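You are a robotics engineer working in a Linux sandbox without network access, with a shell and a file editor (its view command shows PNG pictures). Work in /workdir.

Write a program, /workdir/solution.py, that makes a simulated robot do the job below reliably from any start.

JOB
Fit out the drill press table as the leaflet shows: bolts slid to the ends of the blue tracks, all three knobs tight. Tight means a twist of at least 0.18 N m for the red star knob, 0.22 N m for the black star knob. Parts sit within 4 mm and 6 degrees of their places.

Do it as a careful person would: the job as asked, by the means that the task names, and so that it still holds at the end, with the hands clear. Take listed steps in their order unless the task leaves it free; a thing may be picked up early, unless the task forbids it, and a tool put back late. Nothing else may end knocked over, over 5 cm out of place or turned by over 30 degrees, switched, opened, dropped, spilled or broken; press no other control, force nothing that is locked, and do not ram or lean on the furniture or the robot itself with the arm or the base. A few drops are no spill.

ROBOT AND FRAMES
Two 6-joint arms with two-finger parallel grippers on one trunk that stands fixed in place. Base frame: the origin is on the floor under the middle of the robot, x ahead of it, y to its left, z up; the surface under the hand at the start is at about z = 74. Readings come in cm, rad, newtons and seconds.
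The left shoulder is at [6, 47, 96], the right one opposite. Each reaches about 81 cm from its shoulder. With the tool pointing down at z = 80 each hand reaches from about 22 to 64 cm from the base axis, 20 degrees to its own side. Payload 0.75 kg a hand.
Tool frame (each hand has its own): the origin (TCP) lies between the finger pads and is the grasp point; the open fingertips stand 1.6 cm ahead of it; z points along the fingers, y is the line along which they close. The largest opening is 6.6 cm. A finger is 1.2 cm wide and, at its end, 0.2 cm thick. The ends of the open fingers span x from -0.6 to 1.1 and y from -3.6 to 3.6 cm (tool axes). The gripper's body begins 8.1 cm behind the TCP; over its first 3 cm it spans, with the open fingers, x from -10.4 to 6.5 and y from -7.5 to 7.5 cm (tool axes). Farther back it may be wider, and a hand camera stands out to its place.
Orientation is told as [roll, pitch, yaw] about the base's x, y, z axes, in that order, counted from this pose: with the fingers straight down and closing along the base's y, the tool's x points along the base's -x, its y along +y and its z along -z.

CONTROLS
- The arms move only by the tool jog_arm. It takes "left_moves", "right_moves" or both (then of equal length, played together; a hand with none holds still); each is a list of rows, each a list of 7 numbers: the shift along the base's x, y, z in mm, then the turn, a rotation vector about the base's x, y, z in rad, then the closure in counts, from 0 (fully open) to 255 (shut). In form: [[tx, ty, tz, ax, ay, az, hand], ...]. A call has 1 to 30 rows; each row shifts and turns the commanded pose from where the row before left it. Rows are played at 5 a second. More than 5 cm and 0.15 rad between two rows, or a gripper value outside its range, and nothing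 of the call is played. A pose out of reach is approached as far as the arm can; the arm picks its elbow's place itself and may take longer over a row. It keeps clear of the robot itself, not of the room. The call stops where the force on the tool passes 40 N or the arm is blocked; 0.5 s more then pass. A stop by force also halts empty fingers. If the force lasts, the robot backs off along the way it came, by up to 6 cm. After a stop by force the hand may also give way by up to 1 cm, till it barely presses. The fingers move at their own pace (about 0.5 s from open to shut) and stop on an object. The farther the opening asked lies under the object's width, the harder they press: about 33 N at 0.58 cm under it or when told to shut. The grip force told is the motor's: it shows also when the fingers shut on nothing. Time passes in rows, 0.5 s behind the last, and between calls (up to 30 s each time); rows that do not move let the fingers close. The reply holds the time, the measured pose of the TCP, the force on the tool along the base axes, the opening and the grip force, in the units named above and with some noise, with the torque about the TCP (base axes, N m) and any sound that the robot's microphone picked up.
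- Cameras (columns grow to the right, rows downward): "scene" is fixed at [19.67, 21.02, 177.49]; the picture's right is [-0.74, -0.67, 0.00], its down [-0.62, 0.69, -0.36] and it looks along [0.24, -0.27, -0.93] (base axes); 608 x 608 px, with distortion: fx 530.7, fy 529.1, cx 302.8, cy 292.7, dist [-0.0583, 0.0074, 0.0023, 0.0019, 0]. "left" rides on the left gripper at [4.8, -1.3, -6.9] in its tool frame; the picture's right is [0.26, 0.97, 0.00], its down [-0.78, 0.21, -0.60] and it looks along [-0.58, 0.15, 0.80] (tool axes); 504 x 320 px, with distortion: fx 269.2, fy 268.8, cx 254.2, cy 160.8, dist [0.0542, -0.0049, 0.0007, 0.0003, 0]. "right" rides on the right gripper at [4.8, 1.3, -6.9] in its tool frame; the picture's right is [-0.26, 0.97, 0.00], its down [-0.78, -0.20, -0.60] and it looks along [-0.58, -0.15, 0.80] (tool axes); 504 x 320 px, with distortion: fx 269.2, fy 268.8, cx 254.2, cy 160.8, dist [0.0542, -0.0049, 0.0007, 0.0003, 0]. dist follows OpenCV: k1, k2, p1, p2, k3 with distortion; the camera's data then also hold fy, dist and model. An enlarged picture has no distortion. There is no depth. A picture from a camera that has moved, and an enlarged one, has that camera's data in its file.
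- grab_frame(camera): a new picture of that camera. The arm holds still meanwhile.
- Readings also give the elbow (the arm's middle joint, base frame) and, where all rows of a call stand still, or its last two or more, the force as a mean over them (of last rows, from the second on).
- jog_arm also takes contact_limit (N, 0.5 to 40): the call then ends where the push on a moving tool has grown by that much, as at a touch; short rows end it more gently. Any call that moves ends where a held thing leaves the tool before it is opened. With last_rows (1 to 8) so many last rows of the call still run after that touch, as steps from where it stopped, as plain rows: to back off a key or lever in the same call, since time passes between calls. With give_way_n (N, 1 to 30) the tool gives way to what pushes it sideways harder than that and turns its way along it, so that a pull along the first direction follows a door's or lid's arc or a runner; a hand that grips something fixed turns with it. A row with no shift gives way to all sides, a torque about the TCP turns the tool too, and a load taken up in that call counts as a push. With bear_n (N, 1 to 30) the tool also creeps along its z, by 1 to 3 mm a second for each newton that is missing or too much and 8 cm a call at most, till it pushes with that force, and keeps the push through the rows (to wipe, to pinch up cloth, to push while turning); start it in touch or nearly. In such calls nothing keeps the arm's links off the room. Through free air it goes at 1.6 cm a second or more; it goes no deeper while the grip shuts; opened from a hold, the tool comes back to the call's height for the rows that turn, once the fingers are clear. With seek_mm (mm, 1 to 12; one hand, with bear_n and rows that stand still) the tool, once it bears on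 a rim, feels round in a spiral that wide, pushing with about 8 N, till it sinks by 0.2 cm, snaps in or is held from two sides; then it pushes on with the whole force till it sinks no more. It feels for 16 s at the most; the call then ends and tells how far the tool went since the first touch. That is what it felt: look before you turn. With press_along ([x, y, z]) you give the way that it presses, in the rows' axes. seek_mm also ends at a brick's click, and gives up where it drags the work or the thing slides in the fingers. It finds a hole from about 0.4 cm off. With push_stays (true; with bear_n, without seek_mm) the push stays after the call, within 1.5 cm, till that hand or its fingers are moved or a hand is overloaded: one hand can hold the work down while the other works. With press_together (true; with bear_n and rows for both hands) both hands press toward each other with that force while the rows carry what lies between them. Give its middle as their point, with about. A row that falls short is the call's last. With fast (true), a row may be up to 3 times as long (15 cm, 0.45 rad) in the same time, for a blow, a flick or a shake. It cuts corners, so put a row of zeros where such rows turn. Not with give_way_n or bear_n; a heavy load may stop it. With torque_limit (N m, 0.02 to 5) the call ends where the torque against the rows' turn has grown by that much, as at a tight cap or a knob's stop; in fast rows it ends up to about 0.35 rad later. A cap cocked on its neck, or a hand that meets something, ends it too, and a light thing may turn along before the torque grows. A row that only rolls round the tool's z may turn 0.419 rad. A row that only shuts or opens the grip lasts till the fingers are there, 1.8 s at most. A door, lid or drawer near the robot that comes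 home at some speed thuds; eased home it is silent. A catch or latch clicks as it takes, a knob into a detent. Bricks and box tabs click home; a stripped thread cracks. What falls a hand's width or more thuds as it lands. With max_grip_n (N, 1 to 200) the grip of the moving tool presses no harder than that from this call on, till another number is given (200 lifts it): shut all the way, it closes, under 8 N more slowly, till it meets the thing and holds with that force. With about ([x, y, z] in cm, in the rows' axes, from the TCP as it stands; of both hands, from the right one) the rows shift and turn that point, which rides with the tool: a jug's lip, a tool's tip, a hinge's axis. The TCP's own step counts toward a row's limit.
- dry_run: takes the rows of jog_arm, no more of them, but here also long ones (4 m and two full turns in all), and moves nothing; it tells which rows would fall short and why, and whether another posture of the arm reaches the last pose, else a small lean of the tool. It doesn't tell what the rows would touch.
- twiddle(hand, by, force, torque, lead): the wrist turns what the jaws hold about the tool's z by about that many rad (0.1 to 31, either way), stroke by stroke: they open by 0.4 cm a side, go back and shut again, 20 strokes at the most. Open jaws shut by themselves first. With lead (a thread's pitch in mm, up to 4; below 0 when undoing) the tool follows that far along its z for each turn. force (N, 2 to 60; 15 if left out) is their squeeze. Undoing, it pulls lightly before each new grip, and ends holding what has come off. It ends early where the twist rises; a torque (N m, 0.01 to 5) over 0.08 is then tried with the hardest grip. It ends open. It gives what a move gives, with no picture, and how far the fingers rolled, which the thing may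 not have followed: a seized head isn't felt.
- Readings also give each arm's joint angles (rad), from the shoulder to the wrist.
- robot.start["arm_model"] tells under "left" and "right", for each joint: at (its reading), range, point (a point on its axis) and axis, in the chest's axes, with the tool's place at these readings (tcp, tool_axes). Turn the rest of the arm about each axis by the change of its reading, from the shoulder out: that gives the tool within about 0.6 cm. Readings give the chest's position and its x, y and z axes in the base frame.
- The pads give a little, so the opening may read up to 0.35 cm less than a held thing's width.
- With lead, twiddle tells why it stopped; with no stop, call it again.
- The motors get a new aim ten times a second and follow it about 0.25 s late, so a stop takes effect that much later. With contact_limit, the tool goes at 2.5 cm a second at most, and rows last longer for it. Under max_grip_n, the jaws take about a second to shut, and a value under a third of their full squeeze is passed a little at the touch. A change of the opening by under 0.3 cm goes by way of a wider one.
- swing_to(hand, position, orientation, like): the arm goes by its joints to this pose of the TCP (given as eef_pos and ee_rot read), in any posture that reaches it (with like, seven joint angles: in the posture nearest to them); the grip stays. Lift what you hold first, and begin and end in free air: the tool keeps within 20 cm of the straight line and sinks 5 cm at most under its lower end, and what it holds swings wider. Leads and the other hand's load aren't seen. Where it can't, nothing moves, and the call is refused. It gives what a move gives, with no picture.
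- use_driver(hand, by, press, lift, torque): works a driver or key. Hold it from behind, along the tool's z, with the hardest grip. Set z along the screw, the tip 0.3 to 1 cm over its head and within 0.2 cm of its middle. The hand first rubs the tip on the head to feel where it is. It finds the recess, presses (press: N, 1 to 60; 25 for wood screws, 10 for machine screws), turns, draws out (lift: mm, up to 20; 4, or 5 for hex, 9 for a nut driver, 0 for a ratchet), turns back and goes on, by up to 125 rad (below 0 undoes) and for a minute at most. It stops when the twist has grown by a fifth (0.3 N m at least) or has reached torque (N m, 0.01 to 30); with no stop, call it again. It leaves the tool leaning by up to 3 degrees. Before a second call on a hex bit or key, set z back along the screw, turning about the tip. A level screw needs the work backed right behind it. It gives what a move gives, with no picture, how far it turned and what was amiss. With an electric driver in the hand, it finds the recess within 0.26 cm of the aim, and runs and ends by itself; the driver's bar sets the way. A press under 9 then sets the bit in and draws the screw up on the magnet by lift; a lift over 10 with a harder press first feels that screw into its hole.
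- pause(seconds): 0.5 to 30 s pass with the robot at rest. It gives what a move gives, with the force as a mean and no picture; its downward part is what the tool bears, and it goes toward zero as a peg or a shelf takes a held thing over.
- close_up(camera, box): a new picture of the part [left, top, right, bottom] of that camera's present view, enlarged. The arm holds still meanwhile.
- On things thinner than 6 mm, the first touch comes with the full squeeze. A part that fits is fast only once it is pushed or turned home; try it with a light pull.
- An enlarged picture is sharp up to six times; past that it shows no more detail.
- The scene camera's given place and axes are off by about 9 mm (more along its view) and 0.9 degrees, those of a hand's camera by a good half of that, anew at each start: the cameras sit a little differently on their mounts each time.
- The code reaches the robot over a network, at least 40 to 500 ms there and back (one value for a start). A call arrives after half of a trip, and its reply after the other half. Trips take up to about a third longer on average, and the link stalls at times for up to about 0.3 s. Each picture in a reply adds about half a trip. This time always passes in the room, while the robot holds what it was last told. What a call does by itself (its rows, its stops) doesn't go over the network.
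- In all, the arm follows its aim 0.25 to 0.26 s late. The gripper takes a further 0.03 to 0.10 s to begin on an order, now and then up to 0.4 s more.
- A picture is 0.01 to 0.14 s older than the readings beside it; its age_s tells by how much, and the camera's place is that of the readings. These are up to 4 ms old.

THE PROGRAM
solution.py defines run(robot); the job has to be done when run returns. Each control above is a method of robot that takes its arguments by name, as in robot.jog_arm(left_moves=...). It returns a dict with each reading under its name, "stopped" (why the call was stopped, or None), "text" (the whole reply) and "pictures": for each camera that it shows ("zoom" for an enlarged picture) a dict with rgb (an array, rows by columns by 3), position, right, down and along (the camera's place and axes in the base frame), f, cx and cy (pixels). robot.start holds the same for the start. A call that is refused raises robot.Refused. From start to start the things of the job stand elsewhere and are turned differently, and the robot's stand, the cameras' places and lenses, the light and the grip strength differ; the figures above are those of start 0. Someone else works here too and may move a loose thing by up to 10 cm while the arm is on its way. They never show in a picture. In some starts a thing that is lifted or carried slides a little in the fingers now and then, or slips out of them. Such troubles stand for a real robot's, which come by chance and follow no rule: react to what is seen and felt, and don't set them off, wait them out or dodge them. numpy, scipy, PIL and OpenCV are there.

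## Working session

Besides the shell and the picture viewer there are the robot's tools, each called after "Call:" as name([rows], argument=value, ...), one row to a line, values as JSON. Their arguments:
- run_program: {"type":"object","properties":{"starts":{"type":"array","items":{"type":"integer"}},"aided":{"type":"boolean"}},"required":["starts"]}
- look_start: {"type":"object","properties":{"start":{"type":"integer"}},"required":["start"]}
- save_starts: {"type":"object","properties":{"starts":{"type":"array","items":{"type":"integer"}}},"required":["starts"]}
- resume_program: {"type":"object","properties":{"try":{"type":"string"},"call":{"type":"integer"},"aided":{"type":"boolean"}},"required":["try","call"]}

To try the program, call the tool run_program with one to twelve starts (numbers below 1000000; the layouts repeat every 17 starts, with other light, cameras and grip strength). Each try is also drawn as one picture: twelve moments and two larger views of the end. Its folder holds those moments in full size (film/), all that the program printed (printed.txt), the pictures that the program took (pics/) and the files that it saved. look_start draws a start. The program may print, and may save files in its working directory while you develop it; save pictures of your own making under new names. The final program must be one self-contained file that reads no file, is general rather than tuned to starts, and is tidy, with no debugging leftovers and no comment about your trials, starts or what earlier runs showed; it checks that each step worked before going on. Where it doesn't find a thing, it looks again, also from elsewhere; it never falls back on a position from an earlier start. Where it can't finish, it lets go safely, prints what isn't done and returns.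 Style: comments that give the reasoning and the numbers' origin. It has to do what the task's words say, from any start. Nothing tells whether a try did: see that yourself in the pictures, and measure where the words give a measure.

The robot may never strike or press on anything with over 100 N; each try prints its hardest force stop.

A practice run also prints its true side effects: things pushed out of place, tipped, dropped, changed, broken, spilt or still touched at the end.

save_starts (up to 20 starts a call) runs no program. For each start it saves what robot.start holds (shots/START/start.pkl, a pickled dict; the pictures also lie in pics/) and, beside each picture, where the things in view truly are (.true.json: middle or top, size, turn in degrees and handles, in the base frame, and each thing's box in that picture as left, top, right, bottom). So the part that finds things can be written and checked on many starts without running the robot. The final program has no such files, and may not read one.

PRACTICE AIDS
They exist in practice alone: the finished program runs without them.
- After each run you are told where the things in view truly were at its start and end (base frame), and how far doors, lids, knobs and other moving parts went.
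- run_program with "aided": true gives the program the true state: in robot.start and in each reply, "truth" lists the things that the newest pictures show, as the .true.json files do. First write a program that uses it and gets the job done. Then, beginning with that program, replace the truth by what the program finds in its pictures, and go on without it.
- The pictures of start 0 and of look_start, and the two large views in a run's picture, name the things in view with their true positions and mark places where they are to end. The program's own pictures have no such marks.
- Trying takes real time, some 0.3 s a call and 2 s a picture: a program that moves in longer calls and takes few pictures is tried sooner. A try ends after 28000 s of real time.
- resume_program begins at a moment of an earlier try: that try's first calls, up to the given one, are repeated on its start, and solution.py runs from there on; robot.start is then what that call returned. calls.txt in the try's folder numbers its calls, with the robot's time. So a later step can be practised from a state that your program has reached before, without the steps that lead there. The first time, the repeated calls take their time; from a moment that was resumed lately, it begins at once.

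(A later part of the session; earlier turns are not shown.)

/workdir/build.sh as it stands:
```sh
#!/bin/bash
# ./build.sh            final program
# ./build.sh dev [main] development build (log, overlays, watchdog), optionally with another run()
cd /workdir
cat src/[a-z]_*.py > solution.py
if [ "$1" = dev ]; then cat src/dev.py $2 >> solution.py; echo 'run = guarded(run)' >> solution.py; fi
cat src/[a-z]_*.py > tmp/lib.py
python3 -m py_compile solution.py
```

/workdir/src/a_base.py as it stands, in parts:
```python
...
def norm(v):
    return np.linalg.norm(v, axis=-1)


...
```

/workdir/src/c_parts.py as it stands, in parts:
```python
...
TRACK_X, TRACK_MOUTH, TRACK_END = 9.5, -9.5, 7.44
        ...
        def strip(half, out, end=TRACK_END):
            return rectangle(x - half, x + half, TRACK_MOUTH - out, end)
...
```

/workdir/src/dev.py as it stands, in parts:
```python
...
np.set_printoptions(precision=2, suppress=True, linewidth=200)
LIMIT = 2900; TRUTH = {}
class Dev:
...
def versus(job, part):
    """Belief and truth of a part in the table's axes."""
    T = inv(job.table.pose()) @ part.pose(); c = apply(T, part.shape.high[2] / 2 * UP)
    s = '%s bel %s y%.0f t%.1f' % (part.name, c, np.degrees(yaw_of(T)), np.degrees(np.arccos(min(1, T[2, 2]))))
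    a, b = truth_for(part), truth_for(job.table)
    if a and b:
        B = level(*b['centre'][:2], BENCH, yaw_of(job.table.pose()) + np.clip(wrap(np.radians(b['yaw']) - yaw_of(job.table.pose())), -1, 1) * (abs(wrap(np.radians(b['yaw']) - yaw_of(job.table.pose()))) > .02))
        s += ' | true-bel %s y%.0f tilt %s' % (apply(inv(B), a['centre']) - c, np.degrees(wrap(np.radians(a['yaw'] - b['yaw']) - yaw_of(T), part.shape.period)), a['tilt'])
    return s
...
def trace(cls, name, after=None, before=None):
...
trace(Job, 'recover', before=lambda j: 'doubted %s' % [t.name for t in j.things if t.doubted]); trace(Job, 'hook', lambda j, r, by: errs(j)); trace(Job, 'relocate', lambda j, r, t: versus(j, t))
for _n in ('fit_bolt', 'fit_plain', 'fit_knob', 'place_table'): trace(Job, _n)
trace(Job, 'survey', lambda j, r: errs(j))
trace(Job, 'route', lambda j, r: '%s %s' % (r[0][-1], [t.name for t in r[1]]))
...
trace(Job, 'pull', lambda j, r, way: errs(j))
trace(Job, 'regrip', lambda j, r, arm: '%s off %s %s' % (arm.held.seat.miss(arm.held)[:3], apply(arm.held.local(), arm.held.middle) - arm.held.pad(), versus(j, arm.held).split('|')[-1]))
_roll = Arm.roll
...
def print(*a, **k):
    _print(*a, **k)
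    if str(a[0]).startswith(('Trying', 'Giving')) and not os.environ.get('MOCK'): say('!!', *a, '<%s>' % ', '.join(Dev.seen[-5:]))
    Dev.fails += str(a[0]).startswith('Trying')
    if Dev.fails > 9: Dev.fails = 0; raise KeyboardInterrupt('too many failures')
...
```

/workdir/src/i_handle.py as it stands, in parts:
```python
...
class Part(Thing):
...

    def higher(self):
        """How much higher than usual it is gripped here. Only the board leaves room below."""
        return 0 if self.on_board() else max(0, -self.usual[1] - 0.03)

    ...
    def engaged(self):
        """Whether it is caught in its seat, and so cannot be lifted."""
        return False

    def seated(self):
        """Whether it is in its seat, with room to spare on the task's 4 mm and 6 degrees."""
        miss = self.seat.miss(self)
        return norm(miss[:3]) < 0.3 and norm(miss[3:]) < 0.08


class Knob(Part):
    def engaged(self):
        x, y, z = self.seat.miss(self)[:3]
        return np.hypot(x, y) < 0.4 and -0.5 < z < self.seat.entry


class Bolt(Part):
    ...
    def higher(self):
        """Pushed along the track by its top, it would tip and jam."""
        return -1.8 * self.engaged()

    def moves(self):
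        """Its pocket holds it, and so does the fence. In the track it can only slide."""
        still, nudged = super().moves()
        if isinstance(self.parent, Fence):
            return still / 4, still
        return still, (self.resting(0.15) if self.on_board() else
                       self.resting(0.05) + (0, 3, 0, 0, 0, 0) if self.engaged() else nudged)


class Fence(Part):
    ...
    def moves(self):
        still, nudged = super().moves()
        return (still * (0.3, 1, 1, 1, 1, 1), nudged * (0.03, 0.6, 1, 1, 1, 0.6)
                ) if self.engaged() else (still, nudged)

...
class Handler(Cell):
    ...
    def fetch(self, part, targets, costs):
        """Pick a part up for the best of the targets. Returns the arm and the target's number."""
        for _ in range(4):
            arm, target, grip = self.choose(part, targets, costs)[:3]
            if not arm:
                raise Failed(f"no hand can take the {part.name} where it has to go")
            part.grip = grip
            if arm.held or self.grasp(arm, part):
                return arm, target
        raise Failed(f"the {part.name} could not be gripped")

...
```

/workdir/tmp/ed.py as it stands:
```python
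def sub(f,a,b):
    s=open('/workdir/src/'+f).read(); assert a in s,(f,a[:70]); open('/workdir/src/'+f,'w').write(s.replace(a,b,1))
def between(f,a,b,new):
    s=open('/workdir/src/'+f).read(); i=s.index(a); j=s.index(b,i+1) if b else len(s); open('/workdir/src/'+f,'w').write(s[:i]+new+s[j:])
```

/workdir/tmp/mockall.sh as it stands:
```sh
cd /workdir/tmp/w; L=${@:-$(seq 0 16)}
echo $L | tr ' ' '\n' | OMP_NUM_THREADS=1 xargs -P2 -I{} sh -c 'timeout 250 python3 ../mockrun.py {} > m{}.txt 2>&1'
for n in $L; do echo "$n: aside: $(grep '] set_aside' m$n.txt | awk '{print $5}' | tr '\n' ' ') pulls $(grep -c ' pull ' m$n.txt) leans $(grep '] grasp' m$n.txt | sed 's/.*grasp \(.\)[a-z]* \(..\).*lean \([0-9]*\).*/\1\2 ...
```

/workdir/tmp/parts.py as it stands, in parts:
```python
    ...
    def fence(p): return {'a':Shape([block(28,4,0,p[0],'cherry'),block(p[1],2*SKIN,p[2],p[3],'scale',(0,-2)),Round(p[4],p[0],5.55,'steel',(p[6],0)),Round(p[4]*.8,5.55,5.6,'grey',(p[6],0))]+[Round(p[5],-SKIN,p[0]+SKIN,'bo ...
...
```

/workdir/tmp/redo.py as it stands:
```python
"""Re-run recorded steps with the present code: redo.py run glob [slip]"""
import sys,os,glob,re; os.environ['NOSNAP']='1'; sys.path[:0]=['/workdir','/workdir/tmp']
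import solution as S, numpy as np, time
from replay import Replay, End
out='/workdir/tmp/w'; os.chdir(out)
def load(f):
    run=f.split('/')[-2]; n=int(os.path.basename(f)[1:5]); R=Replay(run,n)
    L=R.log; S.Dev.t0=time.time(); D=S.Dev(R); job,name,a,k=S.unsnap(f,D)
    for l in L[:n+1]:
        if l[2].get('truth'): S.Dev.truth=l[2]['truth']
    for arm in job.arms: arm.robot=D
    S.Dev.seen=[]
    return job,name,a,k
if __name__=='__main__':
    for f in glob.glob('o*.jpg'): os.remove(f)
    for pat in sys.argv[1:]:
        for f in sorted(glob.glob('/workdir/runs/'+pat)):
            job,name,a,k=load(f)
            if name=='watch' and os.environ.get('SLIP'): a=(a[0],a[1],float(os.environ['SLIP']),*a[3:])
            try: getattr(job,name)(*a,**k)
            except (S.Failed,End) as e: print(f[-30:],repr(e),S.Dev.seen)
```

```bash
cd /workdir && cat > tmp/t6.py <<'E'
import sys; sys.path[:0]=['/workdir/tmp']
from redo import *
for run in sys.argv[1:]:
    lines=[l for l in open('/workdir/runs/%s/trace.txt'%run) if 'washe' in l.split('<')[-1] and ('] watch' in l or '] inspect' in l or '] grasp' in l)]
    for f in sorted(glob.glob('/workdir/runs/%s/s*_watch.pkl'%run)+glob.glob('/workdir/runs/%s/s*_inspect.pkl'%run)+glob.glob('/workdir/runs/%s/s*_grasp.pkl'%run)):
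        n=int(os.path.basename(f)[1:5])
        old=[l for l in lines if 0<int(l[1:].split()[0])-n<16 and '] '+f.split('_')[-1][:-4] in l]
        if not old: continue
        job,name,a,k=load(f); part=a[0].held if name=='watch' else a[1]
        if part.name!='washer': continue
        job.fence.__class__=S.Fence
        say=S.say; out=[]; S.say=lambda *a: out.append(' '.join(map(str,a)))
        try: getattr(job,name)(*a,**k)
        except (S.Failed,End) as e: out.append(repr(e)+'<%s'%S.Dev.seen)
        S.say=say
        g=lambda l:' '.join(x for x in l.split('<')[-1].strip('>\n').split(', ') if 'washe' in x).replace('washe','|')
        print(run[-2:],n,name,'OLD',g(old[0]),old[0].split('true-bel')[-1].split('y')[0] if 'true-bel' in old[0] else '','NEW',g(out[-1]),out[-1].split('true-bel')[-1].split('y')[0] if 'true-bel' in out[-1] else '')
E
timeout 570 python3 tmp/t6.py 017_start29 017_start34 017_start37 | sed 's/  */ /g' | cut -c1-200
```

```text
29 308 grasp OLD | 1.00 | 0.74 0.78 | 0.71 NEW | 1.00 | 0.95 | 0.97 
29 323 watch OLD | 0.80 [-0.03 0.02 -0. ] NEW | 0.88 [-0.06 -0.01 0.02] 
29 326 watch OLD | 0.71 0.72 0.72 [-0.03 0.02 0.08] NEW | 0.95 [-0.03 0. 0.06] 
29 328 watch OLD | 0.49 0.52 0.54 0.54 [-0.06 -0.03 0.06] NEW | 0.92 [-0.05 -0.04 0.04] 
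29 330 watch OLD | 0.39 0.40 0.45 0.46 [ 0.01 -0.01 -0.01] NEW | 0.83 [ 0.01 -0.02 -0. ] 
29 344 grasp OLD | 1.00 | 0.75 0.76 | 0.74 NEW | 1.00 | 0.95 | 0.98 
29 356 watch OLD | 0.84 [0.02 0.04 0.13] NEW | 0.90 [0.01 0.04 0.13] 
29 359 watch OLD | 0.75 0.77 [0.05 0.03 0.06] NEW | 0.95 [0.04 0.03 0.05] 
29 361 watch OLD | 0.48 0.46 0.49 0.50 [-0.01 -0.04 0.07] NEW | 0.93 [-0.01 -0.03 0.05] 
29 379 grasp OLD | 0.92 | 0.58 0.56 | 0.53 NEW | 0.91 | 0.41 0.99 | 0.90 
29 391 watch OLD | 0.70 0.73 0.72 [0.04 0.04 0.14] NEW | 0.96 [0.05 0.04 0.16] 
29 393 watch OLD | 0.59 0.55 0.57 0.57 [ 0.04 -0.02 0.07] NEW | 0.96 [ 0.03 -0.03 0.05] 
29 395 watch OLD | 0.43 0.50 0.51 0.57 [-0.06 0.03 -0.03] NEW | 0.94 [0. 0.01 0.02] 
29 398 watch OLD | 0.62 0.57 0.59 0.64 [-0.04 0.01 0. ] NEW | 0.97 [-0.03 0.01 0.01] 
29 400 watch OLD | 0.15 0.15 0.36 0.35 | 0.79 [0.03 0.13 0.14] NEW | 0.34 0.30 0.44 0.41 [-0.02 0.03 0.12] 
29 405 watch OLD | 0.15 0.15 0.36 0.35 | 0.79 [0.03 0.13 0.14] NEW | 0.83 [0.05 0.15 0.16] 
29 408 watch OLD | 0.24 0.26 0.42 0.50 | 0.53 0.40 0.53 0.63 [0.07 0.08 0.07] NEW | 0.50 0.49 0.62 0.73 [-0.04 -0.02 0.02] 
29 413 watch OLD | 0.24 0.26 0.42 0.50 | 0.53 0.40 0.53 0.63 [0.07 0.08 0.07] NEW | 0.68 0.77 0.82 [0.08 0.05 0.21] 
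29 449 grasp OLD | 1.00 | 0.78 | 0.80 NEW | 1.00 | 0.96 | 0.95 
29 461 watch OLD | 0.70 0.70 0.69 [ 0.08 -0.03 0.11] NEW | 0.91 [ 0.09 -0.03 0.13] 
29 464 watch OLD | 0.67 0.68 0.69 [0.07 0.03 0.06] NEW | 0.97 [0.06 0.02 0.04] 
29 466 watch OLD | 0.36 0.49 0.55 0.68 [ 0.13 -0.01 0.21] NEW | 0.59 0.84 [ 0.02 -0.01 0.01] 
29 468 watch OLD | 0.62 0.68 0.67 0.71 [ 0.19 -0.14 0.35] NEW | 0.73 0.76 [ 0.07 -0.07 0.17] 
29 473 inspect OLD | 0.77 0.68 [ 0.04 -0.04 0.02] NEW | 0.90 [ 0.05 -0.03 0.04] 
29 478 grasp OLD | 0.79 | 0.54 0.60 | 0.43 NEW | 0.87 | 0.92 | 0.83 
29 491 watch OLD | 0.72 0.73 [0.13 0.06 0.16] NEW | 0.89 [0.12 0.05 0.15] 
29 494 watch OLD | 0.65 0.67 0.64 0.67 [0.02 0.02 0.11] NEW | 0.99 [0.01 0.01 0.08] 
29 496 watch OLD | 0.48 0.50 0.51 0.55 [ 0. -0.04 0.11] NEW | 0.95 [-0.01 -0.05 0.09] 
29 498 watch OLD | 0.52 0.52 0.54 0.56 [ 0.05 -0.03 0.06] NEW | 0.97 [ 0.03 -0.04 0.04] 
29 500 watch OLD | 0.15 0.33 0.35 0.20 | 0.35 0.42 0.93 [-0.04 -0.08 0.01] NEW | 0.35 0.42 0.52 0.39 [0.02 0.03 0.09] 
29 505 watch OLD | 0.15 0.33 0.35 0.20 | 0.35 0.42 0.93 [-0.04 -0.08 0.01] NEW | 0.46 0.67 0.93 [-0.03 -0.07 0.01] 
29 508 watch OLD | 0.10 0.13 0.10 0.18 [ 0.04 -0.03 -0.04] NEW | 0.49 0.48 0.52 0.51 [ 0.06 -0.02 -0.03] 
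29 510 watch OLD | 0.15 0.13 0.16 0.18 [ 0.06 -0.04 -0.04] NEW | 0.43 0.44 0.46 0.45 [ 0.08 -0.03 -0.08] 
29 515 inspect OLD | 0.87 [0.04 0.06 0.56] NEW | 0.96 [0.04 0.07 0.56] 
29 517 grasp OLD | 1.00 | 0.80 | 0.86 NEW | 1.00 | 0.97 
29 532 watch OLD | 0.72 0.73 0.78 [ 0.09 -0.02 0.11] NEW | 0.92 [ 0.1 -0.02 0.14] 
29 535 watch OLD | 0.55 0.58 0.61 0.62 [ 0.04 -0.02 0.12] NEW | 0.97 [ 0.04 -0.03 0.11] 
29 537 watch OLD | 0.40 0.45 0.45 0.49 [0.08 0.01 0.12] NEW | 0.91 [0.07 0.01 0.1 ] 
29 540 watch OLD | 0.42 0.43 0.44 0.46 [ 0.03 -0.05 0.09] NEW | 0.95 [ 0.02 -0.06 0.08] 
29 542 watch OLD | 0.41 0.46 0.47 0.47 [ 0.04 -0.04 0.1 ] NEW | 0.97 [ 0.04 -0.04 0.09] 
29 545 watch OLD | 0.49 0.49 0.51 0.49 [ 0.03 -0.06 0.04] NEW | 0.93 [ 0.02 -0.06 0.04] 
29 547 watch OLD | 0.42 0.43 0.45 0.48 [-0.01 -0.05 0.12] NEW | 0.92 [-0.02 -0.05 0.1 ] 
29 550 watch OLD | 0.34 0.36 0.40 0.40 [-0.01 0.05 0.1 ] NEW | 0.92 [-0.02 0.05 0.1 ] 
29 552 watch OLD | 0.41 0.39 0.41 0.42 [0.05 0.01 0.11] NEW | 0.94 [0.05 0.01 0.09] 
29 555 watch OLD | 0.50 0.50 0.52 0.51 [ 0.01 -0.02 0.06] NEW | 0.94 [ 0. -0.02 0.04] 
29 557 watch OLD | 0.38 0.42 0.42 0.39 [ 0.01 -0.08 0.11] NEW | 0.95 [ 0. -0.09 0.09] 
29 560 watch OLD | 0.46 0.50 0.51 0.50 [ 0.03 -0.07 0.09] NEW | 0.93 [ 0.03 -0.07 0.09] 
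29 562 watch OLD | 0.46 0.45 0.45 0.46 [ 0.04 -0.07 0.03] NEW | 0.94 [ 0.02 -0.08 -0. ] 
29 567 watch OLD | 0.73 0.76 [ 0.04 -0.02 0.18] NEW | 0.96 [ 0.04 -0.02 0.18] 
29 570 watch OLD | 0.59 0.60 0.63 0.65 [ 0.01 -0.05 0.12] NEW | 0.95 [-0. -0.05 0.11] 
29 572 watch OLD | 0.39 0.42 0.45 0.64 [ 0.08 -0.07 0.28] NEW | 0.93 [ 0.04 -0.1 0.12] 
29 574 watch OLD | 0.50 0.50 0.53 0.54 [-0.05 -0.07 0.1 ] NEW | 0.78 0.89 [-0.06 -0.06 0.11] 
29 577 watch OLD | 0.65 0.66 0.64 0.62 [ 0.07 -0.05 0.21] NEW | 0.94 [ 0.06 -0.06 0.18] 
29 579 watch OLD | 0.65 0.66 0.65 0.64 [ 0.04 -0.01 0.2 ] NEW | 0.97 [ 0.03 -0.02 0.17] 
29 582 watch OLD | 0.65 0.67 0.67 0.67 [ 0.08 -0.01 0.2 ] NEW | 0.95 [ 0.07 -0.01 0.18] 
29 584 watch OLD | 0.58 0.58 0.61 0.60 [ 0.04 -0.09 0.22] NEW | 0.94 [ 0.03 -0.09 0.2 ] 
29 587 watch OLD | 0.62 0.63 0.65 0.67 [ 0.07 -0.02 0.22] NEW | 0.91 [ 0.07 -0.02 0.21] 
29 589 watch OLD | 0.59 0.60 0.59 0.59 [ 0.07 -0.06 0.19] NEW | 0.95 [ 0.07 -0.06 0.19] 
29 592 watch OLD | 0.62 0.63 0.65 0.65 [ 0.01 -0.04 0.06] NEW | 0.93 [ 0.01 -0.04 0.08] 
29 594 watch OLD | 0.48 0.48 0.54 0.49 [-0.03 -0.07 0.12] NEW | 0.88 [-0.01 -0.09 0.19] 
29 597 watch OLD | 0.61 0.62 0.62 0.64 [ 0.15 -0.03 0.09] NEW | 0.89 [ 0.16 -0.02 0.11] 
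29 599 watch OLD | 0.60 0.63 0.67 0.70 [ 0.15 -0.07 0.15] NEW | 0.90 [ 0.15 -0.07 0.16] 
29 604 watch OLD | 0.86 [ 0.13 -0.1 0.05] NEW | 1.00 [ 0.13 -0.1 0.06] 
29 606 watch OLD | 0.80 [ 0.16 -0.05 0.06] NEW | 0.98 [ 0.16 -0.05 0.05] 
29 608 watch OLD | 0.74 0.74 [ 0.12 -0.05 0.15] NEW | 0.96 [ 0.12 -0.04 0.14] 
29 613 inspect OLD | 0.97 [ 0.07 -0.01 0.06] NEW | 1.00 [ 0.07 -0.01 0.06] 
34 244 grasp OLD | 1.00 | 0.82 | 0.70 NEW | 1.00 | 0.96 | 0.94 
34 259 watch OLD | 0.81 [-0.08 -0. 0.07] NEW | 0.90 [-0.08 -0. 0.07] 
34 262 watch OLD | 0.62 0.66 0.64 0.63 [-0.08 0.08 0.12] NEW | 0.96 [-0.08 0.08 0.12] 
34 264 watch OLD | 0.51 0.55 0.61 0.61 [-0.12 0.09 -0. ] NEW | 0.69 0.93 [-0.1 0.08 -0.03] 
34 269 inspect OLD | 0.74 0.77 [-0.04 0.06 -0.01] NEW | 0.92 [-0.04 0.07 0. ] 
34 272 grasp OLD | 1.00 | 0.77 0.79 | 0.64 NEW | 1.00 | 0.95 | 0.95 
34 284 watch OLD | 0.70 0.71 0.71 [-0.05 0.01 0.1 ] NEW | 1.00 [-0.05 0.01 0.09] 
34 287 watch OLD | 0.62 0.62 0.62 0.62 [-0.03 0.04 0.16] NEW | 0.95 [-0.02 0.03 0.15] 
34 289 watch OLD | 0.46 0.49 0.51 0.59 [-0.09 0.05 0.15] NEW | 0.94 [-0.06 0. 0.13] 
34 294 inspect OLD | 0.96 [-0.05 -0.1 -0.02] NEW | 1.00 [-0.05 -0.09 -0.01] 
37 305 grasp OLD | 1.00 | 0.75 0.75 | 0.71 NEW | 1.00 | 0.94 | 0.95 
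37 319 watch OLD | 0.67 0.68 0.70 [-0.08 -0.01 0.05] NEW | 0.84 [-0.09 -0.01 0.05] 
37 321 watch OLD | 0.67 0.68 0.68 [-0.02 -0.01 -0. ] NEW | 0.96 [-0.03 -0.01 -0.01] 
37 323 watch OLD | 0.57 0.60 0.58 0.61 [-0.1 0.01 0.02] NEW | 0.84 [-0.1 0.01 0.01] 
37 328 inspect OLD | 0.87 [ 0. 0.03 -0.01] NEW | 0.84 [ 0. 0.04 -0.01] 
37 330 grasp OLD | 0.85 | 0.73 0.74 | 0.61 NEW | 1.00 | 0.70 0.74 | 0.67 
37 347 watch OLD | 0.81 [ 0.05 0.05 -0.08] NEW | 0.95 [ 0.05 0.05 -0.08] 
37 350 watch OLD | 0.68 0.71 0.71 [-0.01 -0.03 -0.04] NEW | 1.00 [-0.01 -0.03 -0.04] 
37 352 watch OLD | 0.50 0.53 0.58 0.55 [ 0.01 -0.08 0.01] NEW | 0.92 [ 0.01 -0.06 0.01] 
37 354 watch OLD | 0.69 0.69 0.70 [ 0.06 -0.1 0.02] NEW | 0.88 [ 0.06 -0.1 0.01] 
37 359 inspect OLD | 0.76 0.73 [ 0.04 -0.06 -0.08] NEW | 0.88 [ 0.03 -0.2 -0.03] 
37 362 grasp OLD | 0.55 0.55 | 0.87 | 0.66 NEW | 0.94 | 0.92 | 0.94 
37 376 watch OLD | 0.81 [ 0. -0. -0.04] NEW | 0.77 0.80 [-0.02 -0.01 -0.05] 
37 379 watch OLD | 0.81 [0.06 0.03 0.04] NEW | 0.96 [0.1 0.04 0.07] 
37 381 watch OLD | 0.40 0.42 0.44 0.41 [0.07 0.02 0.05] NEW | 0.92 [0.1 0.08 0.11] 
37 386 inspect OLD | 0.59 0.85 [0.04 0.11 0.13] NEW | 0.86 [-0.01 0.13 0.06] 
```

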